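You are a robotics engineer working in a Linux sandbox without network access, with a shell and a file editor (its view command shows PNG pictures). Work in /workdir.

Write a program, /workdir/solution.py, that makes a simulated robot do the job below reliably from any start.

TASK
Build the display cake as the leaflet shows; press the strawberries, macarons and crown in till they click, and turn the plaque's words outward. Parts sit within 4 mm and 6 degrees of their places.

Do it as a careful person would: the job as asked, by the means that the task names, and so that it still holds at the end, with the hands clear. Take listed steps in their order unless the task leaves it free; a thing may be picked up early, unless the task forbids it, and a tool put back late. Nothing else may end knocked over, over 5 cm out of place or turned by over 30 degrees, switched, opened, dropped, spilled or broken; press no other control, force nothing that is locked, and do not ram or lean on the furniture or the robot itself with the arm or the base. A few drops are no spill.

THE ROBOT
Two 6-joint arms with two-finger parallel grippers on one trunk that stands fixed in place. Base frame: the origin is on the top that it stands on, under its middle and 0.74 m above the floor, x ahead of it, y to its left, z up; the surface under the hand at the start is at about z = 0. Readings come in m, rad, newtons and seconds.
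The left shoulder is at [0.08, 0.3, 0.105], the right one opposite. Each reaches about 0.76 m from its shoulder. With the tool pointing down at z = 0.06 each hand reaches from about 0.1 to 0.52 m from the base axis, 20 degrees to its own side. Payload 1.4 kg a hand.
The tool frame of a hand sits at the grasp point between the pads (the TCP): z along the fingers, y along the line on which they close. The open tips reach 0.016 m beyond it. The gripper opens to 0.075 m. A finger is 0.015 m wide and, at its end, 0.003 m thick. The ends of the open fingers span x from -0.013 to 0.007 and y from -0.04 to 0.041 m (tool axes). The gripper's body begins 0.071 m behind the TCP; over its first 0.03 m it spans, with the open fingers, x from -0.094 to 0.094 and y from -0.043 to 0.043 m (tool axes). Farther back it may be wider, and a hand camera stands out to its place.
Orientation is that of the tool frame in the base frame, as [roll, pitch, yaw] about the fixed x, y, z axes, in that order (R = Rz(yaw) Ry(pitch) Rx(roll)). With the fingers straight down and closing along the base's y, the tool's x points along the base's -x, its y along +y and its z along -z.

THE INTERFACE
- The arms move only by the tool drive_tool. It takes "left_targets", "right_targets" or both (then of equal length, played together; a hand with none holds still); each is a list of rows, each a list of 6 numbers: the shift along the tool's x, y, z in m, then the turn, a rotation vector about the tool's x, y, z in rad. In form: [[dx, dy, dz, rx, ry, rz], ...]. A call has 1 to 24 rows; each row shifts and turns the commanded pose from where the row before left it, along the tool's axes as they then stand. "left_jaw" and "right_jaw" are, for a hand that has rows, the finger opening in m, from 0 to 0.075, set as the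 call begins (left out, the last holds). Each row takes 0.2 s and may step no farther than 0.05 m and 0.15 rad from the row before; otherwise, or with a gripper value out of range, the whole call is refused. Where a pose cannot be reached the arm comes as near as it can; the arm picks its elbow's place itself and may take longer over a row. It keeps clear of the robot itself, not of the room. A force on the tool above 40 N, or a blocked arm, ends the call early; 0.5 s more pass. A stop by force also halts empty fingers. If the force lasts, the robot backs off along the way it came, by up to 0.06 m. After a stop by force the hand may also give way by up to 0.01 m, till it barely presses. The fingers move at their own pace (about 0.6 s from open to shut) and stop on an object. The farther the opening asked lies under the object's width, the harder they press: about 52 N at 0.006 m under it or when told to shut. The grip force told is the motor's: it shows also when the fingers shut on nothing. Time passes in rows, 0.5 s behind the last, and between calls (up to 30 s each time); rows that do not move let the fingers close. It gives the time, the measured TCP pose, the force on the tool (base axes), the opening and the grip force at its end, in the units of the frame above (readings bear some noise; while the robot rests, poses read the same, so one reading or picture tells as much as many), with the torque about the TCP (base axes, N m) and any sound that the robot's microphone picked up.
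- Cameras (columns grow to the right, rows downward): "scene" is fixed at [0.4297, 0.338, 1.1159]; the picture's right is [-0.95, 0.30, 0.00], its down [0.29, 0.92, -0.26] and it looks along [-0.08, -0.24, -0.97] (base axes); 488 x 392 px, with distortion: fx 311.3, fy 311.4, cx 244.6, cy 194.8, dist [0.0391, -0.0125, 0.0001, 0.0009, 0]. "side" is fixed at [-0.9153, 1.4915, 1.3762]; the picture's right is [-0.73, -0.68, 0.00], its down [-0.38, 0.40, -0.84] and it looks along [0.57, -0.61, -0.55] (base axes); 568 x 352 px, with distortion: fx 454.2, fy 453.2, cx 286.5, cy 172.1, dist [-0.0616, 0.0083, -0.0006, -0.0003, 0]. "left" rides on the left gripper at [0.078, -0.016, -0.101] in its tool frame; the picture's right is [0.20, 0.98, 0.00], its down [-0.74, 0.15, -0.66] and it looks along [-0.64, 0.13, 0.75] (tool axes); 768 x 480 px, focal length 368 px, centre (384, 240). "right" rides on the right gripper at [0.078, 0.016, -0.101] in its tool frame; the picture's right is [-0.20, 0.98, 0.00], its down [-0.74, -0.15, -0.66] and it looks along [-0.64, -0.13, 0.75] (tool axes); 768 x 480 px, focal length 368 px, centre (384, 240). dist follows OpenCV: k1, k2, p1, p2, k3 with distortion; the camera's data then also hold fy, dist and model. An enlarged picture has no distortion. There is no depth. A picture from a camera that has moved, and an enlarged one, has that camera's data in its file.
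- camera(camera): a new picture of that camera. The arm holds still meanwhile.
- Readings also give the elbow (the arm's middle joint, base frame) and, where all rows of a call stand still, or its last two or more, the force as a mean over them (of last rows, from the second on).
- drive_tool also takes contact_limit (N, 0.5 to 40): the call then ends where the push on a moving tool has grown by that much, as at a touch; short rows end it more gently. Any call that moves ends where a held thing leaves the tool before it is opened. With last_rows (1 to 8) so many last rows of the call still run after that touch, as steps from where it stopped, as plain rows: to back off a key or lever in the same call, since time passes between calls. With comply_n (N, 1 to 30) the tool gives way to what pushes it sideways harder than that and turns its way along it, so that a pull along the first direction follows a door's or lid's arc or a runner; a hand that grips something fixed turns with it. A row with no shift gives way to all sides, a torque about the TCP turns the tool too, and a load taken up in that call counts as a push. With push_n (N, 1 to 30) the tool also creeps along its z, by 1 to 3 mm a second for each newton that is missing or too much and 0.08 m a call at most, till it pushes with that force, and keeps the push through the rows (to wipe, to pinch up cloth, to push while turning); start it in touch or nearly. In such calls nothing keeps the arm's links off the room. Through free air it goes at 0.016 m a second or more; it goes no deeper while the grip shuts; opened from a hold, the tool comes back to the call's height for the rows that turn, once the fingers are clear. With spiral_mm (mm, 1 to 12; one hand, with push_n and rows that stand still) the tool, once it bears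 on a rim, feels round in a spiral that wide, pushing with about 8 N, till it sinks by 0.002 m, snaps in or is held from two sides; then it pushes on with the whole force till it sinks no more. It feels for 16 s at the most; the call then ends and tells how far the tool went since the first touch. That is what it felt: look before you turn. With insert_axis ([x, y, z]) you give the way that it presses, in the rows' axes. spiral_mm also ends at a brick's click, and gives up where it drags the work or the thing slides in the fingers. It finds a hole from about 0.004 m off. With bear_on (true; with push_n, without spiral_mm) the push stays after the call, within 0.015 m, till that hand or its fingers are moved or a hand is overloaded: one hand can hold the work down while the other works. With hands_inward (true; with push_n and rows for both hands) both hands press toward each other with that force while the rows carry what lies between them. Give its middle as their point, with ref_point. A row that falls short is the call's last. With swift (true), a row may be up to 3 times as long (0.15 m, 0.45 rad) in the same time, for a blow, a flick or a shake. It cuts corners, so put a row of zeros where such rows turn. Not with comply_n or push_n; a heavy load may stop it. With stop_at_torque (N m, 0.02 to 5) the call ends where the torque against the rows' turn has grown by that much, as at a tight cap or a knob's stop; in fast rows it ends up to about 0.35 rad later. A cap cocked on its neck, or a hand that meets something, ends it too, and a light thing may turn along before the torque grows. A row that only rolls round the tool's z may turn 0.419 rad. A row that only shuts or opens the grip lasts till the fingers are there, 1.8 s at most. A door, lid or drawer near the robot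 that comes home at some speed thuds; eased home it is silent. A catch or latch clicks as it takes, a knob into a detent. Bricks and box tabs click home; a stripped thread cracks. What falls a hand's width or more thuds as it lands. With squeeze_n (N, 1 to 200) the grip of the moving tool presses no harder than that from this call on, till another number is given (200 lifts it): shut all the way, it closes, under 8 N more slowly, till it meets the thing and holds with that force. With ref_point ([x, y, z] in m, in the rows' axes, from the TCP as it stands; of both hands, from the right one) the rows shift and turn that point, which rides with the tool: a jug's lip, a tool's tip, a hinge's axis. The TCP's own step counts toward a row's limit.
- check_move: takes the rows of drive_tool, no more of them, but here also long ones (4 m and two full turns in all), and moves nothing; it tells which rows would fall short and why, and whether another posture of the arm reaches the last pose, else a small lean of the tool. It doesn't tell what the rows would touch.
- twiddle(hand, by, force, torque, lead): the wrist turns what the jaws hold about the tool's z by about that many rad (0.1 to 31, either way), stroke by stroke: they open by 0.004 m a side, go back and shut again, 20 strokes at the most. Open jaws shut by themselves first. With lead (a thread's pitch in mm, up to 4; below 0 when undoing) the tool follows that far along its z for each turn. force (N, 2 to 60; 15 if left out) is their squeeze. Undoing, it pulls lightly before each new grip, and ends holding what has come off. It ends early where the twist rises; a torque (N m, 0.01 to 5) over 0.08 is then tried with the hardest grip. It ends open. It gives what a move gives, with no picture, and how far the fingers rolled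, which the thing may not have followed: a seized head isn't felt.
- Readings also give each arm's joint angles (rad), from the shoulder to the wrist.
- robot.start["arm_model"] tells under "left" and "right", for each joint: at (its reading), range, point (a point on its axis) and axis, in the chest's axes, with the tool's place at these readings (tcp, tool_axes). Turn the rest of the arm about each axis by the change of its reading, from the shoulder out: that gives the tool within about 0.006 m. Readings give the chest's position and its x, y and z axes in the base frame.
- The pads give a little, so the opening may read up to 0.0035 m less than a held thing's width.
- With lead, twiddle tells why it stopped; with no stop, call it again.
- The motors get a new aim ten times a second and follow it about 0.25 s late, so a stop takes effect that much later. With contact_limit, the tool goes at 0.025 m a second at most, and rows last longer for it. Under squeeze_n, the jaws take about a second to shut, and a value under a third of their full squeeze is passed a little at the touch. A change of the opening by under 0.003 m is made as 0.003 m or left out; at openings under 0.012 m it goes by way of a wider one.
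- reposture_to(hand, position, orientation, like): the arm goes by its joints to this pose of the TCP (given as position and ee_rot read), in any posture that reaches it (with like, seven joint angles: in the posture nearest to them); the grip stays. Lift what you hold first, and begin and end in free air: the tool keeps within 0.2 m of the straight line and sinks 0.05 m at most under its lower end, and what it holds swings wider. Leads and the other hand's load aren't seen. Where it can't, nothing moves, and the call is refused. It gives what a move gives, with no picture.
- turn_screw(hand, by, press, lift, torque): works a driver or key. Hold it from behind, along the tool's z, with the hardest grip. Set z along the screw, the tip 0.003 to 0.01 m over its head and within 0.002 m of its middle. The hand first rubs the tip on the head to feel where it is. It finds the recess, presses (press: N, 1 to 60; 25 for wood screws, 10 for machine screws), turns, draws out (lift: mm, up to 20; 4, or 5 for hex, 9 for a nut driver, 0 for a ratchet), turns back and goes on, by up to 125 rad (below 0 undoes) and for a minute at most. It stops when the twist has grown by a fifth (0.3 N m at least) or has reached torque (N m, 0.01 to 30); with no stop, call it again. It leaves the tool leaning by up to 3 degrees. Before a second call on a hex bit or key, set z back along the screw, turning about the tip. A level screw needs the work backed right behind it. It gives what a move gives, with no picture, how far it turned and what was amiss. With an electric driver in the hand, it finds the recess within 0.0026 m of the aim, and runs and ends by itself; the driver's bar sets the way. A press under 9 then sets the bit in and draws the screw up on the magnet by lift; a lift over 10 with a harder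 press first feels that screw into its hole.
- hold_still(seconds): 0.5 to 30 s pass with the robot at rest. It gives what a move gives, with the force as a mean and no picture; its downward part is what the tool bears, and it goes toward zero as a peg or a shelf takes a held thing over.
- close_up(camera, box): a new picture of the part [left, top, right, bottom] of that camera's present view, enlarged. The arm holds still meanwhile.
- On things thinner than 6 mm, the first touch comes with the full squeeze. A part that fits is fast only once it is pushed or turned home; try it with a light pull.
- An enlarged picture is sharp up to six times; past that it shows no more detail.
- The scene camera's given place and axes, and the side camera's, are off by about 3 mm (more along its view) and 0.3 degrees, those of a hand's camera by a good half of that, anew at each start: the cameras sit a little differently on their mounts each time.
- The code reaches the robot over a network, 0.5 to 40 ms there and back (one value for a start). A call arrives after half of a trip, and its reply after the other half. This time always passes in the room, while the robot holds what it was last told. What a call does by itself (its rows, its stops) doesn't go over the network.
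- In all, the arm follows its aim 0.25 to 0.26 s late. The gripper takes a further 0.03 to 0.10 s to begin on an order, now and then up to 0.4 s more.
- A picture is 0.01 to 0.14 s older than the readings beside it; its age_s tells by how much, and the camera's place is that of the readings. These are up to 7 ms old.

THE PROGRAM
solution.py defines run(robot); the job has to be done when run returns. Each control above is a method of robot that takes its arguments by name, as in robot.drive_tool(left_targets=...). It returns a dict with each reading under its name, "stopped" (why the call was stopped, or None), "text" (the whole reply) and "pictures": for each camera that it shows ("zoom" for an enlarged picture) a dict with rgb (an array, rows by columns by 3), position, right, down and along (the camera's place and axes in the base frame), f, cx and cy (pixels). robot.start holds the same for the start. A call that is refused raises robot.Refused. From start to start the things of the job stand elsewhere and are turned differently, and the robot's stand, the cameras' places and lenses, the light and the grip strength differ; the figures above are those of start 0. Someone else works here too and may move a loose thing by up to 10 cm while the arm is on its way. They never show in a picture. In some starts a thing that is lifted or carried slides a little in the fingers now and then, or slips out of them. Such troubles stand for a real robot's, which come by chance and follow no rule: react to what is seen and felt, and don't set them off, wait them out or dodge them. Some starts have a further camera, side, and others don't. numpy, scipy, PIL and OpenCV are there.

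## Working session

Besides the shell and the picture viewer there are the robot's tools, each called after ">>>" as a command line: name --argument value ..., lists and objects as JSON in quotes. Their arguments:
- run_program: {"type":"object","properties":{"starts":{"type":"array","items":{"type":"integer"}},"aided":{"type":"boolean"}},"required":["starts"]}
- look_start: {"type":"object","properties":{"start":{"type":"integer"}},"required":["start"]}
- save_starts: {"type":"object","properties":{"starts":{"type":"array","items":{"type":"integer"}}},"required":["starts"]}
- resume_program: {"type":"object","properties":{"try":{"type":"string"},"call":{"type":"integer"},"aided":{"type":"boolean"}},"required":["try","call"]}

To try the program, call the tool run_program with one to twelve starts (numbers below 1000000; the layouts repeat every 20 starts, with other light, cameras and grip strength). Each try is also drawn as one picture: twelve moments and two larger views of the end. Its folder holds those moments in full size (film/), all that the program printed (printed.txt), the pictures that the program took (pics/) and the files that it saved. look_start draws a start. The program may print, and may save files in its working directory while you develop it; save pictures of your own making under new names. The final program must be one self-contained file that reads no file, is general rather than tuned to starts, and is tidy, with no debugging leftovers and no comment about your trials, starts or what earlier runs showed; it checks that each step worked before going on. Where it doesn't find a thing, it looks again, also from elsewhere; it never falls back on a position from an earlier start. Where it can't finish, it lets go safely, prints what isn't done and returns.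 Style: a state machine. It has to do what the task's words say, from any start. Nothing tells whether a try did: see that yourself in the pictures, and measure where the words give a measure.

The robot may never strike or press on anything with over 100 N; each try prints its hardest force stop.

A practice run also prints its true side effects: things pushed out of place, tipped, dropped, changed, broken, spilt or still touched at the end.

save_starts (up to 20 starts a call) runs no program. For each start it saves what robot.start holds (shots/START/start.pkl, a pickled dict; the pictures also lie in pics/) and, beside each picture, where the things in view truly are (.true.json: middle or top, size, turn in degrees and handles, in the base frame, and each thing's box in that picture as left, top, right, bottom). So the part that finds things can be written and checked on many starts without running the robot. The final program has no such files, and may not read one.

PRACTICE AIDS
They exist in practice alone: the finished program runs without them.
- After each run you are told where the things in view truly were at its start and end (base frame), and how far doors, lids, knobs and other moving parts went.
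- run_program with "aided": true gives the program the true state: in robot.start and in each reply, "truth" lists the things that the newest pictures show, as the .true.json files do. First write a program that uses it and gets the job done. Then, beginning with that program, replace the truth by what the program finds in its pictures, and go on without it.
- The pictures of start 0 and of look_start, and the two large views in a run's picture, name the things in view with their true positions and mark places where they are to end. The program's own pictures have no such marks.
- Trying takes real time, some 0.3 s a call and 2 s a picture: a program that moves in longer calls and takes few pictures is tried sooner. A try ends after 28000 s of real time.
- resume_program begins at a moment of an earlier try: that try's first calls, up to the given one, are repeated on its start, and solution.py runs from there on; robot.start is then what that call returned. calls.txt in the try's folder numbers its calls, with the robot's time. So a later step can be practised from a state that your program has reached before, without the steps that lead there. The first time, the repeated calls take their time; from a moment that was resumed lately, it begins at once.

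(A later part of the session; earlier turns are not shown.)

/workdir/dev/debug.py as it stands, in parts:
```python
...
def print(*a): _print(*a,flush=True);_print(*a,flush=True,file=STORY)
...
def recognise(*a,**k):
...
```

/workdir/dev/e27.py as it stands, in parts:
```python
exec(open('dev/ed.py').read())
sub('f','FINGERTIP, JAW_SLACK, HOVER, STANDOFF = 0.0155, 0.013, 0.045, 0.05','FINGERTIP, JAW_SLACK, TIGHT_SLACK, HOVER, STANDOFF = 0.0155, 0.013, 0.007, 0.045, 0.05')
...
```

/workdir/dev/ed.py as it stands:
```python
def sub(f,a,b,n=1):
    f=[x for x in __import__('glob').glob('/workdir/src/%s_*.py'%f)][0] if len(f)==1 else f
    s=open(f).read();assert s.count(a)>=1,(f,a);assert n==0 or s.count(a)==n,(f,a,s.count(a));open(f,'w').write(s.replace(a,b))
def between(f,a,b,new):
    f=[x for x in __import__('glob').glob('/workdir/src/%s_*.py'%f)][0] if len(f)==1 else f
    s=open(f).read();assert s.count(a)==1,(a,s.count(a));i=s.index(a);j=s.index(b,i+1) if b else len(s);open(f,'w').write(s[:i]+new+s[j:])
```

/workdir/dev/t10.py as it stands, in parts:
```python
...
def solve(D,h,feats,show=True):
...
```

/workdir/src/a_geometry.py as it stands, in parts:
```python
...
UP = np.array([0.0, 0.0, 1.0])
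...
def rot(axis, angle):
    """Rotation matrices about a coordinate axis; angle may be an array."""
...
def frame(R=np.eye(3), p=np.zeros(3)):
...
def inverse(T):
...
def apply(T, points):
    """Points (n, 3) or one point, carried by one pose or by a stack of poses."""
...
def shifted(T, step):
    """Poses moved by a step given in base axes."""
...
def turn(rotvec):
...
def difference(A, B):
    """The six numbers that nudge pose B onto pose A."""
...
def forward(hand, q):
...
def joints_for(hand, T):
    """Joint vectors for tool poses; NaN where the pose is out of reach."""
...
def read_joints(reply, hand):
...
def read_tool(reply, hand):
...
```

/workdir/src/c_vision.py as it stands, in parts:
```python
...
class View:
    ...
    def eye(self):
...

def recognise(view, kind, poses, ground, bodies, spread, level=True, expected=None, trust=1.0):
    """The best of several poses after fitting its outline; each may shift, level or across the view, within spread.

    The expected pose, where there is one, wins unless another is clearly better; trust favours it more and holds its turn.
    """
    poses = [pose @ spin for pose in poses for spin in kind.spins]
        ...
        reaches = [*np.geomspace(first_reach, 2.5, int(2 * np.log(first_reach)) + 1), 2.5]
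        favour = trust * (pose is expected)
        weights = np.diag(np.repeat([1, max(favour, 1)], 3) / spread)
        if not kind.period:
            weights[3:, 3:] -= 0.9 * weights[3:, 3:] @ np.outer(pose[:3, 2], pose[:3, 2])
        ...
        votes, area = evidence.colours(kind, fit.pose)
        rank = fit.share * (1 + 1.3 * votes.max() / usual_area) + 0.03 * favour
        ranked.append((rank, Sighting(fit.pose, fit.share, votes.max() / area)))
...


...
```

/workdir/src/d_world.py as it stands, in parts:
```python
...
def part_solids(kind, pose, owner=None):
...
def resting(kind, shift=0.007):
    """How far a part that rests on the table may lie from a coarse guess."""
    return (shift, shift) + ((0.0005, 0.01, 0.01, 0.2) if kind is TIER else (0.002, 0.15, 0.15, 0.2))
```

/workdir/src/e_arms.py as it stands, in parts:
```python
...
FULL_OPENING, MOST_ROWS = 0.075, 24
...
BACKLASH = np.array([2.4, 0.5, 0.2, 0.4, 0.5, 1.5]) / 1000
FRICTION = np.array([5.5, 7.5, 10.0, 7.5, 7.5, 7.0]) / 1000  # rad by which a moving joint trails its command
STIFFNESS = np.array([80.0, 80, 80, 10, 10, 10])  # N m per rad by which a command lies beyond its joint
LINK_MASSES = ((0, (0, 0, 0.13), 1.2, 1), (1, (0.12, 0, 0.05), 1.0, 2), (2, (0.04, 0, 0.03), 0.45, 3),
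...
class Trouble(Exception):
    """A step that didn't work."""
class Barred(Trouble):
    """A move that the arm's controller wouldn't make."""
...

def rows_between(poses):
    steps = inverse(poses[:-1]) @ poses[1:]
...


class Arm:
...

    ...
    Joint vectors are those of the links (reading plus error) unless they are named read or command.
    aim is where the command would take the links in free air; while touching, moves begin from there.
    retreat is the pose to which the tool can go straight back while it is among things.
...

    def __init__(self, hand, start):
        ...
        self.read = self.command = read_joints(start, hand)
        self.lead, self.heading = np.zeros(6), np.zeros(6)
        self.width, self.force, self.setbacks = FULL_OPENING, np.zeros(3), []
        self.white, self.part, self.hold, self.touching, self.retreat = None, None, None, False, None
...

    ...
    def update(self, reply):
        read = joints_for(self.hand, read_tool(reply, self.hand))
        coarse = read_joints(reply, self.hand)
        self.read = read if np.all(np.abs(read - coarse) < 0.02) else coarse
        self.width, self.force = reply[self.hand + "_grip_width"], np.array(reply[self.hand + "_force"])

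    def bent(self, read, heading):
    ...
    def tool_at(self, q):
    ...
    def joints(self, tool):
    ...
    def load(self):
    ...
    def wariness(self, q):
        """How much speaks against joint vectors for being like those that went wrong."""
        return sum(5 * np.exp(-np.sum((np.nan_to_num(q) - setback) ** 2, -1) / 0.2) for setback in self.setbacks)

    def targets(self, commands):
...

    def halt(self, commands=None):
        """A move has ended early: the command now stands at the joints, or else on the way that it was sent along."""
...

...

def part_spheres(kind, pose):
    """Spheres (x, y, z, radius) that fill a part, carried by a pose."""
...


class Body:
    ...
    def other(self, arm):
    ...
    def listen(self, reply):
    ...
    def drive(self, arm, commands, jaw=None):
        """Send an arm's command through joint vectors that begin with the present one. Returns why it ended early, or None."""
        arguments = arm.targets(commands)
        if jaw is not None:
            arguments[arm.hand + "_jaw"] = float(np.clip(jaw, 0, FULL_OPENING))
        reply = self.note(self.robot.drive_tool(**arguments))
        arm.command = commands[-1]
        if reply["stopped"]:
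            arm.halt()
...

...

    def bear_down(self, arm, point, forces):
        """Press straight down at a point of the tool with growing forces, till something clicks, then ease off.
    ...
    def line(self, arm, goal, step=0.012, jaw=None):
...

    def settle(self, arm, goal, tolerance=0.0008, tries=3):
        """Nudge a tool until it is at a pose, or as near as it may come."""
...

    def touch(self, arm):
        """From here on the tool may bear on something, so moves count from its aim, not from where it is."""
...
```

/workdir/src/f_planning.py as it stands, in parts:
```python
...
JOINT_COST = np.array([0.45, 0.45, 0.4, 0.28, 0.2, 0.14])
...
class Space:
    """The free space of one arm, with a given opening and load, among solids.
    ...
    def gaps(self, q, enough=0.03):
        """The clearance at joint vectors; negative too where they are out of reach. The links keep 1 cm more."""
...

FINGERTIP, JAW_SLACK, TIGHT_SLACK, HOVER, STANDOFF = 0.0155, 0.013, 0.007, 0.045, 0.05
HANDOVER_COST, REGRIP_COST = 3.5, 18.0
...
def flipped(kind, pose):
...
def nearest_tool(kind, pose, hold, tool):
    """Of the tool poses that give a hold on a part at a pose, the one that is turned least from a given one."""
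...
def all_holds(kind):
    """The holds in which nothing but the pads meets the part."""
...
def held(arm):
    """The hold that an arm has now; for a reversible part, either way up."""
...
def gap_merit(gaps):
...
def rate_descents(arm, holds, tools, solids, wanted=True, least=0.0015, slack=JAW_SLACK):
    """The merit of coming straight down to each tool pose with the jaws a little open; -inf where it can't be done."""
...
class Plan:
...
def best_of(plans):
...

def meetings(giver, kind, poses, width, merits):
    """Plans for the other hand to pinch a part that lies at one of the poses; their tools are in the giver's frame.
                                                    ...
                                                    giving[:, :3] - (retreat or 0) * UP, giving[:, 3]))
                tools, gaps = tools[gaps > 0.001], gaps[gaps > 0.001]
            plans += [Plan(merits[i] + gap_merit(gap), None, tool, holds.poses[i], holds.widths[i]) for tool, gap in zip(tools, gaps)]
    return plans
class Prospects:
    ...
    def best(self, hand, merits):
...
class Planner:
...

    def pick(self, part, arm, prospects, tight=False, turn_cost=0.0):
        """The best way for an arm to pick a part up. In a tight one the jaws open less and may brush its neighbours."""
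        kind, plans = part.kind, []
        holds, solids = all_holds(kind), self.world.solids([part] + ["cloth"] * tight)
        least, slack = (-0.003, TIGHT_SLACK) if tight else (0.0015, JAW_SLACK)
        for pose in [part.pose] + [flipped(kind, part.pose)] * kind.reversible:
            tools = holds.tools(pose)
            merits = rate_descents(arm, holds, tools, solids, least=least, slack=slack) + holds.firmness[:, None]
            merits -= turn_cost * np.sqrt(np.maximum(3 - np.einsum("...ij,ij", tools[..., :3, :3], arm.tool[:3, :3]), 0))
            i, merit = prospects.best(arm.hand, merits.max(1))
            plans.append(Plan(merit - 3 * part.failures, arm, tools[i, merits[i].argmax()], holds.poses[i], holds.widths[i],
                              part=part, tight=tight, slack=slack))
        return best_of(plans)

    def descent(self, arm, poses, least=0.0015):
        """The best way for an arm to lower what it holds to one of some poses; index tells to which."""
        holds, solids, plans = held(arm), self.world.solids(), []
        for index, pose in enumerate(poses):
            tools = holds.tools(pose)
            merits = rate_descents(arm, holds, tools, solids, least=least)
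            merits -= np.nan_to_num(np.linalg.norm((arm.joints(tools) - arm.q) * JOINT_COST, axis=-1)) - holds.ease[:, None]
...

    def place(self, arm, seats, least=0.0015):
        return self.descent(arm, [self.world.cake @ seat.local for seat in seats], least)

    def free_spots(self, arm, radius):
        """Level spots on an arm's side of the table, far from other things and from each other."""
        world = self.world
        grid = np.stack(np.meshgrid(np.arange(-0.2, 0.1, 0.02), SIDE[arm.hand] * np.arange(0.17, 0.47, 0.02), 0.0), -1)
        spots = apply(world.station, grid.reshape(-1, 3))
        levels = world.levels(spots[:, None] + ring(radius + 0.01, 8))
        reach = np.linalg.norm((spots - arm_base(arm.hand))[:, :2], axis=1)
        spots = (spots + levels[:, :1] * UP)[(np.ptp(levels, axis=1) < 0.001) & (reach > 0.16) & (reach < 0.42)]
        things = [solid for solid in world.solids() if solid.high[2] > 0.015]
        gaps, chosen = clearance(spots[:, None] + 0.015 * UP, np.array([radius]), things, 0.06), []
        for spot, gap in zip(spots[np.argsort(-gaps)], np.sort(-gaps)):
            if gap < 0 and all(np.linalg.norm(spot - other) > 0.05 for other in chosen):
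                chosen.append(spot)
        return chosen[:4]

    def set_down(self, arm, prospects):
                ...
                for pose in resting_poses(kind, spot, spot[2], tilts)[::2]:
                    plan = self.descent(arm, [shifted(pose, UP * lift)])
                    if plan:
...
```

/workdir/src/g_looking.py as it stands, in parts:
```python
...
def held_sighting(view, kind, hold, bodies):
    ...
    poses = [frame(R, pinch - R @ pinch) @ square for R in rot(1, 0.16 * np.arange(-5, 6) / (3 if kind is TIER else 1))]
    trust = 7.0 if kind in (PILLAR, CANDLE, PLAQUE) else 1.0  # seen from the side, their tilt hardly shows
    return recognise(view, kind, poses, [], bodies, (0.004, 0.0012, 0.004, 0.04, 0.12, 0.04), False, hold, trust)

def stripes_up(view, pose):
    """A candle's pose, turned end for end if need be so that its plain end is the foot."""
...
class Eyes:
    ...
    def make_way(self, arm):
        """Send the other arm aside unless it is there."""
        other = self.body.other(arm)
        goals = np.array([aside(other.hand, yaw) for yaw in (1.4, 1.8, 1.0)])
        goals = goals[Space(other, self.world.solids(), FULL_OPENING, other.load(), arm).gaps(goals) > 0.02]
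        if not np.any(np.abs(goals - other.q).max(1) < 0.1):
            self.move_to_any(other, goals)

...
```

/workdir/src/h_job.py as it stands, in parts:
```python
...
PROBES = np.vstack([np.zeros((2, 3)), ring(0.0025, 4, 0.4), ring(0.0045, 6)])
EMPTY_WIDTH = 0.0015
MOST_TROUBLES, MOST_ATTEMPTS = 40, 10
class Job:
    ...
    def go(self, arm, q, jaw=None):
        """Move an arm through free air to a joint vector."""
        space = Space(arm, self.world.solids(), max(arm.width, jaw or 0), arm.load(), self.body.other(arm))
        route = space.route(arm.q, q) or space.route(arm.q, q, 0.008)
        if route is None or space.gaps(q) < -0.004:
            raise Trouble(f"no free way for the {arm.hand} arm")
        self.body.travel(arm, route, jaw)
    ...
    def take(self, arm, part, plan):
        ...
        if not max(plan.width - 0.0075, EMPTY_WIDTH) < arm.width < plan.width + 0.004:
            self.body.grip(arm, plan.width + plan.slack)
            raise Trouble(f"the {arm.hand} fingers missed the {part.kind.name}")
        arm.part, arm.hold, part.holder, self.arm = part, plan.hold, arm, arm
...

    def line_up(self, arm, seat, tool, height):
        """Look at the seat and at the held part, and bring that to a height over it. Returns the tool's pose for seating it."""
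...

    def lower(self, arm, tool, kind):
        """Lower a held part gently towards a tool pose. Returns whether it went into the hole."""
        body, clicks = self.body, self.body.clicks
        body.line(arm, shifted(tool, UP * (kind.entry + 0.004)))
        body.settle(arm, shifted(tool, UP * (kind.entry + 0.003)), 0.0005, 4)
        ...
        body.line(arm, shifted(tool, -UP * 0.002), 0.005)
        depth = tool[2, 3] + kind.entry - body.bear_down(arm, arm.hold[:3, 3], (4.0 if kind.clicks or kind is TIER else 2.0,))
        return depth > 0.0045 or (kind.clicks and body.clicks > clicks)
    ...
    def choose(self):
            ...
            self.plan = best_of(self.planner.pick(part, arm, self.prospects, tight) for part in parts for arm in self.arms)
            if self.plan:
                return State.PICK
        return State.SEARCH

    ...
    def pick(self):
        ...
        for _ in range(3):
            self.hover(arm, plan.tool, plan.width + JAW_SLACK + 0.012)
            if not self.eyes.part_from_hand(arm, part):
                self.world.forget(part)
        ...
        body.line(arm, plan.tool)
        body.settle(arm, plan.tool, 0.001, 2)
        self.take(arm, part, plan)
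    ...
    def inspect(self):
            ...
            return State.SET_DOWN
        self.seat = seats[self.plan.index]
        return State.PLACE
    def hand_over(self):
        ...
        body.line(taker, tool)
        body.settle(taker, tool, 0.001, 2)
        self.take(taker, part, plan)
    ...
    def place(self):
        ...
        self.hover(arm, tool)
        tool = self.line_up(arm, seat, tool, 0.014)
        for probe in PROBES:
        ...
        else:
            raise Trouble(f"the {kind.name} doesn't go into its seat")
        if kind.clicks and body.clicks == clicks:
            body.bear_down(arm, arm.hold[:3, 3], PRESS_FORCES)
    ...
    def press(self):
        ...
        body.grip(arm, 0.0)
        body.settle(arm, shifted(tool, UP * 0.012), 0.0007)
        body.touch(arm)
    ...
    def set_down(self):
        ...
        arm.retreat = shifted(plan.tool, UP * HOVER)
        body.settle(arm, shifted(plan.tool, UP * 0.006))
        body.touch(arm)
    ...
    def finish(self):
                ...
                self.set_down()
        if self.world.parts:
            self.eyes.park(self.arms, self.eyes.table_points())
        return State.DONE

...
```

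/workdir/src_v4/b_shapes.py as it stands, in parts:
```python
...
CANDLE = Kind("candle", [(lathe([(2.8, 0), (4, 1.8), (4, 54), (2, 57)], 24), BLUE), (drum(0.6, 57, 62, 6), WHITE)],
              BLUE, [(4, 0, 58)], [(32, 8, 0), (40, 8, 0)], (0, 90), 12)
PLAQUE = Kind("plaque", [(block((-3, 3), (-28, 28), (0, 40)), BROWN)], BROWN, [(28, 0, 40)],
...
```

View /workdir/view/a.png

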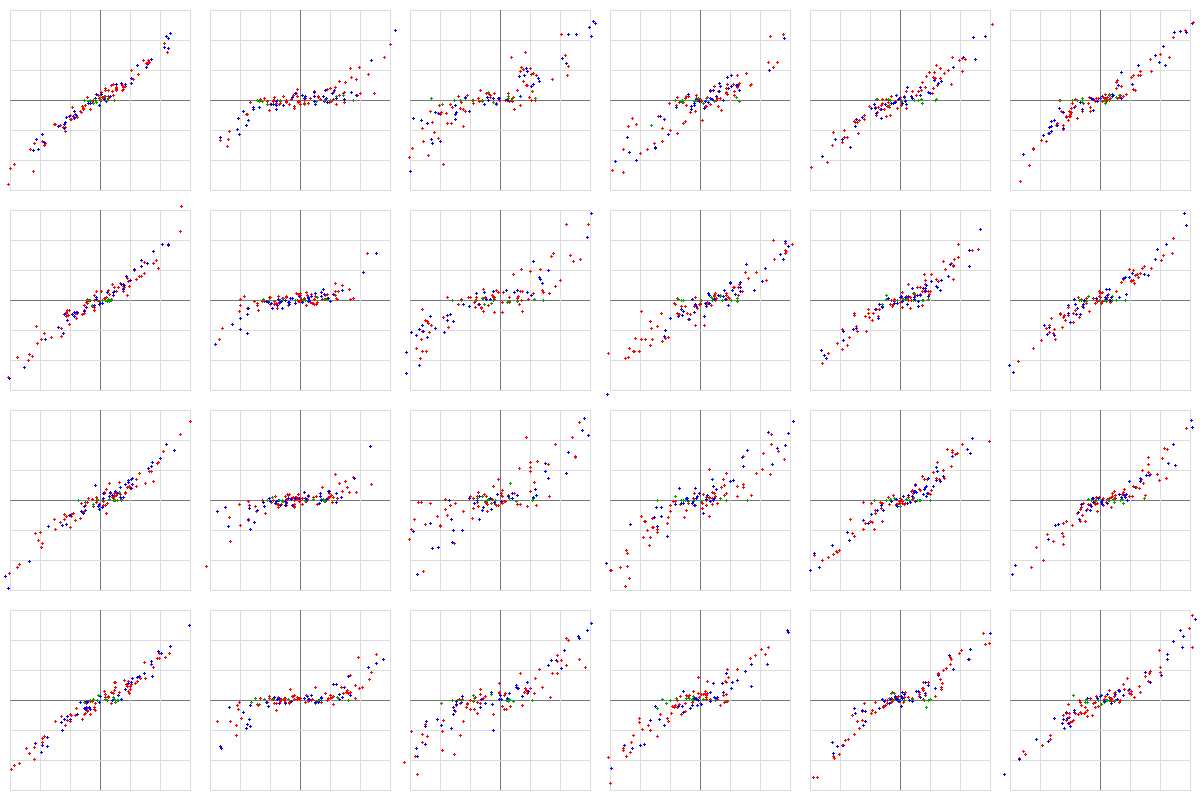

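```bash
cd /workdir && cat > dev/t54.py <<'EOF'
import pickle,numpy as np
from scipy.optimize import least_squares
np.set_printoptions(precision=1,suppress=True,linewidth=200)
DATA=[]
for s in (9,1,4):
  for h in ('left','right'):
    L=pickle.load(open(f'runs/018_start{s}/fric.pkl','rb'))[h];DATA.append((np.array([x[1] for x in L])*1000,np.array([x[2] for x in L])*1000))
G=np.linspace(-150,150,1201)
def dahl(z,d,p): f=p[0]*np.sign(d);return f+(z-f)*np.exp(-np.abs(d)/p[1])
def elast(z,d,p): return np.clip(z+d*p[0]/p[1],-p[0],p[0])
def hard(z,d,p): return np.clip(z+d*200,-p[0],p[0])
def errs(model,p,c,r,measured):
    z=0;out=[]
    for i in range(1,len(c)):
        if measured: z=z+measured*(c[i-1]-r[i-1]-p[2]-z)
        need=G+model(z,G,p)-z;need[600]=(need[599]+need[601])/2
        d=np.interp(c[i]-c[i-1],np.maximum.accumulate(need),G);out.append(r[i]-r[i-1]-d)
        z=model(z,r[i]-r[i-1],p) if not measured==0 or 1 else z
    return np.array(out)[3:]
for name,model,meas in (('hard',hard,1),('dahl',dahl,0),('dahl',dahl,1),('elast',elast,0),('elast',elast,1)):
    print(name,meas)
    for j in range(6):
        P=[];E=[]
        for c,r in DATA:
            s=least_squares(lambda p:errs(model,p,c[:,j],r[:,j],meas),[8,5,0],bounds=([0.1,0.05,-20],[40,60,20]),diff_step=1e-2,loss='soft_l1',f_scale=2);P.append(s.x);e=s.fun;small=np.abs(np.diff(r[:,j]))[3:]<8;E.append((e.std(),e[small].std()))
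        P=np.array(P);print('  j%d f'%(j+1),P[:,0],'lam',P[:,1],'err',np.mean(E,0))
EOF
python3 dev/t54.py
```

```text
hard 1
  j1 f [3.7 3.4 5.  4.2 4.4 4.9] lam [ 5.  10.8  5.   5.  10.6 10.8] err [2.1 1.9]
  j2 f [12.6 13.  12.4 12.5  8.9 13.4] lam [5.  5.  5.  5.  4.9 5. ] err [2.3 2. ]
  j3 f [10.3  9.3 11.   8.3 10.4  9.2] lam [4.4 5.3 5.  5.  5.  5. ] err [4.4 2.9]
  j4 f [7.6 6.6 7.8 8.8 8.1 7.1] lam [ 0.3  0.8 10.8  5.2  5.   5. ] err [3.3 2.7]
  j5 f [5.6 6.2 4.7 5.8 6.7 5.8] lam [10.7 10.8 10.7 10.7  5.   0.9] err [2.4 2.1]
  j6 f [5.2 5.5 5.2 6.1 6.3 6.2] lam [ 5.   0.8 10.7  0.8  5.   5.8] err [2.4 2.1]
dahl 0
  j1 f [4.7 4.1 6.  4.4 4.9 5.4] lam [3.1 3.7 3.  3.  2.6 3.5] err [2.3 1.8]
  j2 f [16.3 13.4 34.6 15.6 10.3 13.8] lam [1.8 1.6 3.7 1.6 1.7 0.9] err [4.5 3.4]
  j3 f [ 8.2  9.5 10.6  7.9 10.9  9.5] lam [2.3 2.2 4.  2.  2.4 1.8] err [5.7 4.3]
  j4 f [ 6.8  8.5  8.3 11.6  8.6 12.2] lam [ 1.5  4.9  2.3  8.2  2.8 10.7] err [4.4 3.6]
  j5 f [ 6.4  6.6  5.4  7.4 10.1  5.6] lam [1.9 3.3 2.9 4.1 5.6 1.4] err [3.2 2.6]
  j6 f [5.7 5.6 6.4 6.2 7.6 6.8] lam [3.2 1.6 2.  2.  3.2 2.6] err [3.1 2.5]
dahl 1
  j1 f [4.4 4.2 5.9 5.3 5.  5.7] lam [2.7 3.6 2.9 3.7 2.5 3.5] err [1.8 1.5]
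  j2 f [13.3 13.1 12.9 13.4  9.  13.7] lam [0.8 0.8 0.6 0.9 0.5 0.3] err [2.3 1.9]
  j3 f [10.4 11.1 12.2  8.4 11.3  9.3] lam [0.3 2.8 2.4 0.3 1.6 0.9] err [4.3 2.8]
  j4 f [8.2 7.8 8.4 9.9 8.2 7.9] lam [2.2 2.4 2.  3.  0.9 2.6] err [3.2 2.5]
  j5 f [6.2 7.  5.4 6.5 8.1 6.4] lam [1.2 3.  2.5 2.5 3.2 1.7] err [2.2 1.9]
  j6 f [5.8 6.  5.7 6.6 6.9 7.2] lam [2.4 1.6 1.2 2.2 2.3 2.4] err [2.3 1.9]
elast 0
  j1 f [4.4 3.7 5.5 4.1 4.9 5.2] lam [2.7 3.5 2.8 3.  3.4 3.2] err [2.3 1.8]
  j2 f [13.8 25.1 26.1 25.1 19.4 13.7] lam [1.7 5.5 4.  6.1 9.4 1.4] err [5.4 4. ]
  j3 f [ 8.4  9.3 10.7  7.7 10.8  9.4] lam [4.8 2.8 4.4 2.3 2.5 2.1] err [5.8 4.5]
  j4 f [ 6.7  8.1  8.1  8.7  8.4 13.8] lam [ 1.2  4.8  1.3  4.9  3.  15.2] err [4.5 3.7]
  j5 f [6.6 6.2 4.8 6.5 9.9 6.4] lam [2.8 3.3 2.  2.9 5.9 4.8] err [3.4 2.6]
  j6 f [6.  5.2 6.1 6.4 7.3 6.5] lam [5.5 1.2 1.9 3.1 3.6 2.3] err [3.3 2.7]
elast 1
  j1 f [4.1 4.  5.7 5.1 5.  5.4] lam [3.1 3.3 3.  3.5 2.7 3.5] err [1.8 1.5]
  j2 f [12.9 13.  12.2 13.3  8.9 13.4] lam [0.8 0.9 0.5 1.  0.3 0.1] err [2.3 1.9]
  j3 f [10.4 10.  11.6  8.4 10.7  9.1] lam [0.3 1.9 1.  0.1 1.2 0.7] err [4.4 2.9]
  j4 f [8.1 7.4 7.9 9.5 8.1 7.1] lam [2.1 2.4 0.3 3.  0.8 0.5] err [3.3 2.6]
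  j5 f [5.9 6.8 4.9 6.  7.2 5.9] lam [0.9 2.8 0.9 1.8 2.6 1. ] err [2.3 2. ]
  j6 f [5.7 5.7 5.5 6.6 6.6 6.9] lam [2.3 1.  0.8 2.1 2.  2.5] err [2.3 2. ]
```

```bash
cd /workdir && cut -c1-260 dev/t9.py | sed -n '2,10p'; cat > dev/t55.py <<'EOF'
exec(open('dev/lib.py').read())
np.set_printoptions(precision=2)
A=pickle.load(open('dev/armdata.pkl','rb'))
for (s,hand),l in A.items():
    a=np.array([x['q'] for x in l]);b=np.array([x['qr'] for x in l])
    d=np.array([difference(forward(hand,x['q']),forward(hand,x['qr'])) for x in l])*1000
    M=inverse(forward(hand,l[0]['q']))@l[0]['cam']
    e=[np.array([difference(forward(hand,x[k])@M,x['cam']) for x in l]).std(0)*1000 for k in('q','qr')]
    print(s,hand,(1000*(a-b)).std(0),d.std(0),*e)
EOF
python3 dev/t55.py
```

```text
fits=pickle.load(open('dev/cakefits.pkl','rb'));out={}
for s in (0,4,8):
    data,tr,mount=pickle.load(open(f'runs/007_start{s}/calib.pkl','rb'))
    for k,d in enumerate(data):
        P,sh,white,C=fits[s,k];h=d['hand']
        v=View(d['pic'],camera_pose(d['pic']),white,hand_bodies(read_tool(d['reply'],h),0.075))
        f=fit_pose([v],CAKE,P,reaches=(4,2.5,2.5),spread=(0.1,)*3+(0.5,)*3)
        T=read_tool(d['reply'],h)
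        out.setdefault((s,h),[]).append(dict(q=joints_for(h,T),qr=read_joints(d['reply'],h),cmd=d['cmd'],cam=v.pose,P=f.pose,info=f.information,share=f.share,C=C,mount=inverse(T)@v.pose,force=d['reply'][h+'_force'],moment=d['reply'][h+'_moment']))
0 left [0.81 0.91 1.23 1.29 0.99 1.12] [0.18 0.22 0.27 0.92 1.11 0.91] [0.26 0.23 0.19 1.35 1.1  1.21] [0.31 0.24 0.3  1.24 1.53 1.43]
0 right [0.63 1.12 1.09 1.31 1.04 1.22] [0.16 0.22 0.21 0.95 1.05 0.99] [0.23 0.21 0.24 0.97 1.4  1.55] [0.27 0.19 0.27 1.2  1.46 1.67]
4 left [0.93 1.06 1.26 1.53 1.05 1.38] [0.19 0.22 0.27 1.01 1.27 1.07] [0.16 0.26 0.2  1.01 0.98 0.93] [0.2  0.2  0.27 1.26 1.27 0.97]
4 right [0.97 0.75 1.48 1.24 1.06 0.88] [0.22 0.2  0.31 0.86 1.04 0.84] [0.18 0.17 0.14 0.84 1.01 0.76] [0.23 0.19 0.21 0.91 1.32 1.11]
8 left [0.74 1.12 1.72 1.3  1.13 1.19] [0.22 0.16 0.3  1.03 1.04 1.12] [0.19 0.18 0.23 1.73 1.69 1.6 ] [0.24 0.22 0.26 1.62 1.86 1.94]
8 right [0.67 0.95 1.16 1.08 0.84 1.33] [0.18 0.19 0.27 0.78 1.3  0.88] [0.21 0.26 0.21 1.2  1.36 1.11] [0.21 0.22 0.23 1.31 1.33 1.08]
```

```bash
cd /workdir && cat > dev/t56.py <<'EOF'
exec(open('dev/lib.py').read())
src=open('dev/t54.py').read();exec(src[:src.index("for name,model")])
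np.set_printoptions(precision=2)
for name,model,meas,F,lam in (('now',hard,0,FRICTION*1000,[1]*6),('dahl',dahl,0,[5,13,10,8.5,6.5,6.3],[3,1.2,2,2.3,2.5,2]),('dahl',dahl,0.3,[5,13,10,8.5,6.5,6.3],[3,1.2,2,2.3,2.5,2]),('dahl',dahl,1,[5,13,10,8.5,6.5,6.3],[3,0.8,2,2.3,2.5,2])):
    X=[];E=[]
    for c,r in DATA:
        e=np.array([errs(model,[F[j],lam[j],0],c[:,j],r[:,j],meas) for j in range(6)]).T;q=r.mean(0)/1000
        J=np.array([difference(forward('left',q+1e-4*k),forward('left',q))/1e-4 for k in np.eye(6)])
        X.append(e@J);E.append(e)
    X=np.vstack(X);E=np.vstack(E);print(name,meas,'joint',E.std(0),'cart',X.std(0))
print(np.corrcoef(E.T))
print([np.corrcoef(E[1:,j],E[:-1,j])[0,1].round(2) for j in range(6)])
EOF
python3 dev/t56.py
```

```text
now 0 joint [3.55 6.71 7.06 5.31 4.72 4.48] cart [1.46 1.41 2.61 4.69 8.86 5.1 ]
dahl 0 joint [2.36 4.64 5.85 4.62 3.33 3.19] cart [1.19 0.82 1.97 3.55 7.09 3.42]
dahl 0.3 joint [2.07 3.49 5.   3.86 2.81 2.7 ] cart [0.96 0.69 1.52 2.93 5.45 2.86]
dahl 1 joint [1.88 2.48 4.6  3.35 2.31 2.42] cart [0.82 0.64 1.21 2.48 4.11 2.42]
[[ 1.   -0.01  0.04  0.   -0.5   0.38]
 [-0.01  1.   -0.4   0.39  0.01 -0.04]
 [ 0.04 -0.4   1.   -0.56  0.02  0.03]
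 [ 0.    0.39 -0.56  1.   -0.07  0.  ]
 [-0.5   0.01  0.02 -0.07  1.   -0.34]
 [ 0.38 -0.04  0.03  0.   -0.34  1.  ]]
[np.float64(-0.03), np.float64(-0.04), np.float64(0.15), np.float64(0.05), np.float64(-0.12), np.float64(0.07)]
```

```bash
cd /workdir && cp -r src src_v5 && cat > dev/e28.py <<'EOF'
exec(open('dev/ed.py').read())
# ---- friction
sub('e','''FRICTION = np.array([5.5, 7.5, 10.0, 7.5, 7.5, 7.0]) / 1000  # rad by which a moving joint trails its command
''','''FRICTION = np.array([5.0, 12.0, 10.0, 8.3, 6.5, 6.3]) / 1000  # rad by which a moving joint trails its command
CREEP = np.array([3.0, 1.0, 2.0, 2.3, 2.5, 2.0]) / 1000  # rad that a joint turns while its friction builds up
''')
sub('e','''def rows_between(poses):''','''def lead_after(lead, step):
    """How far the commands lead the motors once these have made a step."""
    full = FRICTION * np.sign(step)
    return full + (lead - full) * np.exp(-np.abs(step) / CREEP)


def rows_between(poses):''')
sub('e','''    aim is where the command''','''    The command lies beyond the reading by a lead, against friction, and by a sag; doubt tells how ill it is known.
    aim is where the command''')
sub('e','''        self.lead, self.heading = np.zeros(6), np.zeros(6)
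''','''        self.lead, self.sag, self.heading, self.doubt = np.zeros(6), np.zeros(6), np.zeros(6), 0.0
''')
between('e','''        read = joints_for(self.hand, read_tool''','''        self.width, self.force = reply''','''        angles, from_pose = read_joints(reply, self.hand), joints_for(self.hand, read_tool(reply, self.hand))
        self.read = 0.7 * angles + 0.3 * from_pose if np.all(np.abs(from_pose - angles) < 0.01) else angles
''')
between('e','''    def halt(self, commands=None):''','''def part_spheres''','''    def halt(self):
        """A move has ended early, which leaves the command about where the joints are."""
        self.command, self.lead, self.aim, self.doubt = self.read, np.zeros(6), self.q, 0.8

    def commands(self, path):
        """The commanded joints, from the present one on, that take the links along a path; and the motors' steps."""
        last, headings = self.origin, [self.heading]
        for goal in path:
            moves = np.abs(goal - last) > BACKLASH
            headings.append(np.where(moves, np.sign(goal - last), headings[-1]))
            last = np.where(moves, goal, last)
        path = np.vstack([self.origin, path])
        motors = 2 * path - self.bent(path, np.array(headings))
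        steps = np.diff(motors, axis=0)
        wanted = motors + list(itertools.accumulate(steps, lead_after, initial=self.lead))
        return self.command + wanted - wanted[0], steps

    def arrive(self, before, steps):
        """The motors were sent through steps from a reading. In free air, learn from where they got to."""
        if not self.touching:
            steps = steps + (self.read - before - steps.sum(0)) / len(steps)
        for step in steps:
            self.heading, self.lead = np.clip(self.heading + step / BACKLASH, -1, 1), lead_after(self.lead, step)
        if not self.touching:
            surprise = self.command - self.read - self.sag - self.lead
            self.command, surprise = self.command - self.doubt * surprise, (1 - self.doubt) * surprise
            self.sag, self.lead, self.doubt = self.sag + 0.35 * surprise, self.lead + 0.65 * surprise, 0.6 * self.doubt


''')
between('e','''        if reply["stopped"]:''','''    def bear_down''','''        stopped = reply["stopped"] or ("the arm can't go there" if "out of reach" in reply["text"] else None)
        if stopped:
            arm.halt()
        return stopped

    def follow(self, arm, path, jaw=None):
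        """Move an arm along a path of joint vectors, one row for each."""
        for first in range(0, len(path), MOST_ROWS):
            chunk, before = path[first:first + MOST_ROWS], arm.read
            commands, steps = arm.commands(chunk)
            if "short by" in self.listen(self.robot.check_move(**arm.targets(commands)))["text"]:
                raise Barred(f"the {arm.hand} arm may not go there")
            stopped = self.drive(arm, commands, None if first else jaw)
            if stopped:
                raise Trouble(f"the {arm.hand} arm was stopped: {stopped}")
            arm.aim = chunk[-1]
            arm.arrive(before, steps)

''')
sub('e','''        if jaw is not None:
            arguments''','''        if jaw is not None and (jaw == 0 or abs(jaw - arm.width) > 0.002):
            arguments''')
between('e','''    def settle(self''','''    def touch(self''','''    def settle(self, arm, goal, tolerance=0.001, tries=2, point=(0, 0, 0), weights=(1, 1, 1)):
        """Nudge a tool till a point of it is where a pose would have it. Small misses are left to the wrist alone."""
        with contextlib.suppress(Barred):
            for _ in range(tries):
                miss = (apply(goal, point) - apply(arm.tool, point)) * weights
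                if np.linalg.norm(miss) > 0.003:
                    self.line(arm, goal, 0.006)
                elif np.linalg.norm(miss) > tolerance:
                    turns = 0.01 * np.eye(6)[3:5]
                    effects = np.array([apply(tool, point) - apply(arm.tool, point) for tool in arm.tool_at(arm.q + turns)]) * weights
                    self.follow(arm, [arm.q + np.linalg.solve(effects @ effects.T + 2e-7 * np.eye(2), effects @ miss) @ turns])

''')
sub('h','body.settle(arm, plan.tool, 0.001, 2)','body.settle(arm, plan.tool)')
sub('h','body.settle(taker, tool, 0.001, 2)','body.settle(taker, tool)')
sub('h','body.settle(arm, shifted(tool, UP * 0.012), 0.0007)','body.settle(arm, shifted(tool, UP * 0.012), 0.0007, 4)')
sub('h','body.settle(arm, shifted(plan.tool, UP * 0.006))','body.settle(arm, shifted(plan.tool, UP * 0.006), tries=3)')
between('h','''        body, clicks = self.body, self.body.clicks
        body.line(arm, shifted(tool, UP * (kind.entry + 0.004)))''','''        depth = tool''','''        body, clicks, foot = self.body, self.body.clicks, apply(arm.hold, kind.low * UP)
        over = shifted(tool, UP * (kind.entry + 0.004))
        body.line(arm, over, 0.006)
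        body.settle(arm, over, 0.0006, 4, foot, (1, 1, 0.2))
        body.touch(arm)
        body.line(arm, shifted(arm.tool, apply(tool, foot) - apply(arm.tool, foot) - 0.002 * UP), 0.005)
''')
between('h','''    def line_up(self''','''    def lower(self''','''    def line_up(self, arm, seat, tool):
        """Look at the seat and at the held part. Returns the tool's pose, near a given one, that seats the part."""
        target = self.eyes.seat_from_hand(arm, seat)
        self.look_at_hold(arm)
        before, tool = tool, nearest_tool(seat.kind, target, arm.hold, tool)
        if np.linalg.norm(difference(tool, before)[3:]) > 0.3:
            raise Trouble(f"the {seat.kind.name} has turned in the fingers")
        arm.retreat = shifted(tool, UP * HOVER)
        return tool

''')
between('h','''        tool = self.line_up(arm, seat, tool, 0.014)''','''        else:
            raise Trouble(f"the {kind.name} doesn't go''','''        tool = self.line_up(arm, seat, tool)
        for probe in SLOT_PROBES if kind is PLAQUE else PROBES:
            body.line(arm, shifted(tool, UP * (kind.entry + 0.014)))
            arm.touching = False
            tool, seat.tried = self.line_up(arm, seat, tool), True
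            if self.lower(arm, shifted(tool, self.world.cake[:3, :3] @ probe), kind):
                break
''')
sub('h','''EMPTY_WIDTH =''','''SLOT_PROBES = np.outer([0, 2, -2, 0, 4, -4, 6, -6], [0, 0.001, 0])
EMPTY_WIDTH =''')
# ---- held looks
sub('c','expected=None, trust=1.0):','expected=None, firm=None):')
sub('c','''clearly better; trust favours it more and holds its turn.
''','''clearly better; with firm, a narrower spread
    of its own, unless another is far better.
''')
sub('c','''        favour = trust * (pose is expected)
        weights = np.diag(np.repeat([1, max(favour, 1)], 3) / spread)
''','''        favour = (0.3 if firm else 0.03) * (pose is expected)
        weights = np.diag(1 / np.array(firm if firm and favour else spread))
''')
sub('c','0.03 * favour','favour')
between('g','''    trust = 7.0''','''def stripes_up''','''    firm = (0.002, 0.0012, 0.002, 0.04, 0.017, 0.04) if kind in (PILLAR, CANDLE, PLAQUE) else None  # their tilt hardly shows
    return recognise(view, kind, poses, [], bodies, (0.004, 0.0012, 0.004, 0.04, 0.12, 0.04), False, hold, firm)


''')
sub('d','((0.0005, 0.01, 0.01, 0.2) if kind is TIER else','((0.0005, 0.005, 0.005, 0.2) if kind in (TIER, PLAQUE) else')
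# ---- jaws at hover, goal check
sub('h','plan.width + JAW_SLACK + 0.012)\n            if not self.eyes.part_from','plan.width + plan.slack)\n            if not self.eyes.part_from')
sub('h','''        space = Space(arm, self.world.solids(), max(arm.width, jaw or 0), arm.load(), self.body.other(arm))
        route = space.route(arm.q, q) or space.route(arm.q, q, 0.008)
        if route is None or space.gaps(q) < -0.004:
''','''        other = self.body.other(arm)
        space = Space(arm, self.world.solids(), max(arm.width, jaw or 0), arm.load(), other)
        route = space.route(arm.q, q) or space.route(arm.q, q, 0.008)
        if route is None or Space(arm, self.world.solids(["cloth"]), jaw or arm.width, arm.load(), other).gaps(q) < -0.004:
''')
# ---- candle grips, meetings
sub('b','[(32, 8, 0), (40, 8, 0)]','[(12, 8, 0), (32, 8, 0), (40, 8, 0), (48, 8, 0)]')
sub('f','''tools, gaps = tools[gaps > 0.001], gaps[gaps > 0.001]''','''tools, gaps = tools[gaps > 0.002], gaps[gaps > 0.002]''')
sub('f','gap_merit(gap), None, tool','gap_merit(gap - 0.0015), None, tool')
# ---- order of the seats
between('f','''    def descent(self''','''    def free_spots''','''    def place(self, arm, seats, least=0.0015):
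        """The best way to one of the seats, counting how hard each order of filling them makes the later ones."""
        solids = self.world.solids()

        @functools.cache
        def onward(filled):
            taken = [solid for seat in filled for solid in part_solids(seat.kind, self.world.cake @ seat.local)]
            options = []
            for seat in seats:
                if seat not in filled:
                    plan = descent(arm, self.world.cake @ seat.local, solids + taken, least)
                    plan.seat = seat
                    options.append(((max(plan.merit, -25) if filled else plan.merit) + 0.9 * onward(filled | {seat})[0], plan))
            return max(options, key=lambda option: option[0], default=(0.0, None))

        return onward(frozenset())[1]

''')
sub('f','''def meetings(giver, kind''','''def descent(arm, pose, solids, least=0.0015):
    """The best way for an arm to lower what it holds to a pose."""
    holds = held(arm)
    tools = holds.tools(pose)
    merits = rate_descents(arm, holds, tools, solids, least=least)
    merits -= np.nan_to_num(np.linalg.norm((arm.joints(tools) - arm.q) * JOINT_COST, axis=-1)) - holds.ease[:, None]
    i, k = np.unravel_index(merits.argmax(), merits.shape)
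    return Plan(merits[i, k], arm, tools[i, k], holds.poses[i], holds.widths[i])


def meetings(giver, kind''')
sub('f','plan = self.descent(arm, [shifted(pose, UP * lift)])','plan = descent(arm, shifted(pose, UP * lift), self.world.solids())')
sub('h','self.seat = seats[self.plan.index]','self.seat = self.plan.seat')
# ---- skewed picks
between('f','    def pick(self, part, arm, prospects','    def place(self','''    def pick(self, part, arm, prospects, tight=False, turn_cost=0.0):
        """The best way for an arm to pick a part up.

        Where it is tight, the jaws may open less and brush what is near, or come askew and turn the part as they shut.
        """
        kind, plans, holds = part.kind, [], all_holds(part.kind)
        ways = [(0.0, JAW_SLACK, 0.0)]
        if tight:
            ways += [(0.0, TIGHT_SLACK, 2.0)] + [(skew, WIDE_SLACK, 6 * abs(skew)) for skew in SKEWS if not kind.period]
        for (skew, slack, cost), pose in itertools.product(ways, [part.pose] + [flipped(kind, part.pose)] * kind.reversible):
            solids = self.world.solids([part] * (not skew) + ["cloth"] * tight)
            tools = holds.tools(frame(rot(2, skew), part.middle - rot(2, skew) @ part.middle) @ pose)
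            merits = rate_descents(arm, holds, tools, solids, least=-0.003 if tight else 0.0015, slack=slack) + holds.firmness[:, None]
            merits -= turn_cost * np.sqrt(np.maximum(3 - np.einsum("...ij,ij", tools[..., :3, :3], arm.tool[:3, :3]), 0))
            i, merit = prospects.best(arm.hand, merits.max(1))
            plans.append(Plan(merit - cost - 3 * part.failures, arm, tools[i, merits[i].argmax()], holds.poses[i], holds.widths[i],
                              slack, part=part, tight=tight))
        return best_of(plans)

''')
sub('f','FINGERTIP, JAW_SLACK, TIGHT_SLACK, HOVER, STANDOFF = 0.0155, 0.013, 0.007, 0.045, 0.05','''FINGERTIP, HOVER, STANDOFF = 0.0155, 0.045, 0.05
JAW_SLACK, TIGHT_SLACK, WIDE_SLACK = 0.013, 0.007, 0.02
SKEWS = (-0.7, -0.35, 0.35, 0.7)''')
sub('h','''            if self.plan:
                return State.PICK
        return State.SEARCH''','''            if self.plan.merit > -REGRIP_COST:
                break
        return State.PICK if self.plan else State.SEARCH''')
sub('e','''        return sum(5 * np.exp(-np.sum((np.nan_to_num(q) - setback) ** 2, -1) / 0.2) for setback in self.setbacks)''',
'''        squares = [np.sum((np.nan_to_num(q) - setback) ** 2, -1) for setback in self.setbacks]
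        return sum(3 * np.exp(-square / 0.2) + 3 * np.exp(-square / 0.01) for square in squares)''')
# ---- hands clear at the end
sub('h','''        if self.world.parts:
            self.eyes.park(self.arms, self.eyes.table_points())
''','''        for arm in self.arms * bool(self.world.parts):
            self.eyes.make_way(arm)
''')
EOF
python3 dev/e28.py; (python3 dev/t28.py 11 4 8 & python3 dev/t28.py 3 0 1; wait)
```

```text
3 28s st106 L-120(-8) H10(-7) P(-2) | st108 L-140(-9) H20(-6) P(-2) | st108 L-120(-9) H20(-7) P(-2) | st109 L160(-12) H30(-8) P(-3) | ma6 L20(-1) P(-1) | ma4 L20(-1) P(-1) | ma37 L30(-2) P(-2) | ma91 L-120(-7) H10(-4) P(-2) | pi0 R20(-0) P(-1) | pi1 R30(-0) P(-1) | pi0 R30(-0) P(-1) | pi1 R30(-1) P(-2) | ti0 R30(-2) P(-3) | cr86 L-100(-22) H90(-25) P(-11)p-6 | ca0 R40(-1) P(-2) | ca0 R40(-3) P(-4) | ca0 R40(-3) P(-4) | ca0 R40(-4) P(-5) | pl0 L20(-2) P(-2)
11 28s st97 L-120(-9) H10(-7) P(-2) | st103 L-110(-11) H20(-8) P(-2) | st108 L150(-11) H20(-7) P(-2) | st101 L80(-13) P(-10) | ma3 L20(-2) P(-1) | ma37 L30(-2) P(-1) | ma33 L60(-7) P(-5) | ma90 L-120(-7) H10(-4) P(-2) | pi1 R20(-0) P(-1) | pi2 R30(-0) P(-1) | pi1 R30(-0) P(-1) | pi1 R30(-1) P(-2) | ti0 R30(-2) P(-3) | cr3 L40(-2) P(-3)p-6 | ca0 R40(-1) P(-2) | ca0 R40(-3) P(-4) | ca0 R40(-3) P(-4) | ca0 R40(-4) P(-4) | pl0 L10(-2) P(-2)
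0 31s st89 L60(-6) P(-5) | st94 L60(-7) P(-5) | st107 L-130(-8) H10(-6) P(-2) | st95 L-130(-9) H20(-6) P(-2) | ma1 L20(-1) P(-1) | ma32 L10(-3) P(-2) | ma33 L20(-5) P(-1) | ma161 L-180(-8) H30(-6) P(-2) | pi1 R20(-0) P(-1) | pi0 R30(-0) P(-1) | pi0 R30(-0) P(-1) | pi90 R-80(-10) H30(-2) P(-1) | ti0 R40(-2) P(-3) | cr2 L40(-3) P(-3)p-6 | ca0 R40(-1) P(-2) | ca0 R40(-3) P(-4) | ca0 R40(-3) P(-4) | ca0 R40(-4) P(-5) | pl0 L-0(-3) P(-3)
4 37s st107 L150(-11) H20(-7) P(-2) | st107 L150(-13) H30(-9) P(-3) | st109 L-130(-12) H30(-8) P(-3) | st108 L100(-27) SETDOWN(-23) | st90 L60(-9) P(-4) | ma11 L10(-1) P(-1) | ma3 L10(-1) P(-1) | ma5 L20(-2) P(-1) | ma36 L10(-5) P(-2) | pi0 R30(-1) P(-2) | pi0 R30(-1) P(-3) | pi1 R40(-2) P(-3) | pi1 R40(-2) P(-3) | ti0 L30(-2) P(-2) | cr3 L30(-2) P(-2)p-6 | ca0 R40(-2) P(-3) | ca0 L40(-2) P(-2) | ca0 R50(-4) P(-5) | ca0 L50(-6) P(-4) | pl0 L20(-5) P(-2)
1 30s st93 L70(-7) P(-6) | st94 L-110(-24) H10(-7) P(-2) | st108 L-120(-9) H20(-7) P(-2) | NO strawberry 1/1 | ma4 L10(-1) P(-2) | ma5 L20(-2) P(-1) | ma4 L20(-2) P(-1) | ma35 L20(-6) P(-1) | pi1 R20(-0) P(-1) | pi0 R20(-0) P(-2) | pi1 R20(-0) P(-1) | pi87 R-90(-10) H30(-1) P(-1) | ti0 R40(-2) P(-3) | NO crown 1/1 | ca0 R40(-1) P(-2) | ca0 R40(-1) P(-2) | ca0 R40(-1) P(-2) | ca0 R40(-1) P(-2) | pl0 L10(-3) P(-2)
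8 32s st97 L70(-9) P(-6) | st108 L-130(-9) H10(-6) P(-2) | st95 L70(-11) P(-7) | st90 L-130(-13) H20(-7) P(-2) | ma1 R10(-1) P(-1) | ma2 L20(-1) P(-1) | ma38 L30(-3) P(-2) | ma90 L-120(-7) H10(-5) P(-2) | pi2 R20(-0) P(-1) | pi1 R20(-0) P(-1) | pi0 R20(-0) P(-1) | pi88 R-80(-32) H30(-3) P(-2) | ti0 R30(-1) P(-2) | cr3 R30(-3) P(-3)p-6 | ca0 R30(-1) P(-2) | ca0 R30(-2) P(-3) | ca0 R40(-3) P(-4) | ca0 R40(-3) P(-4) | pl0 L20(-2) P(-2)
```

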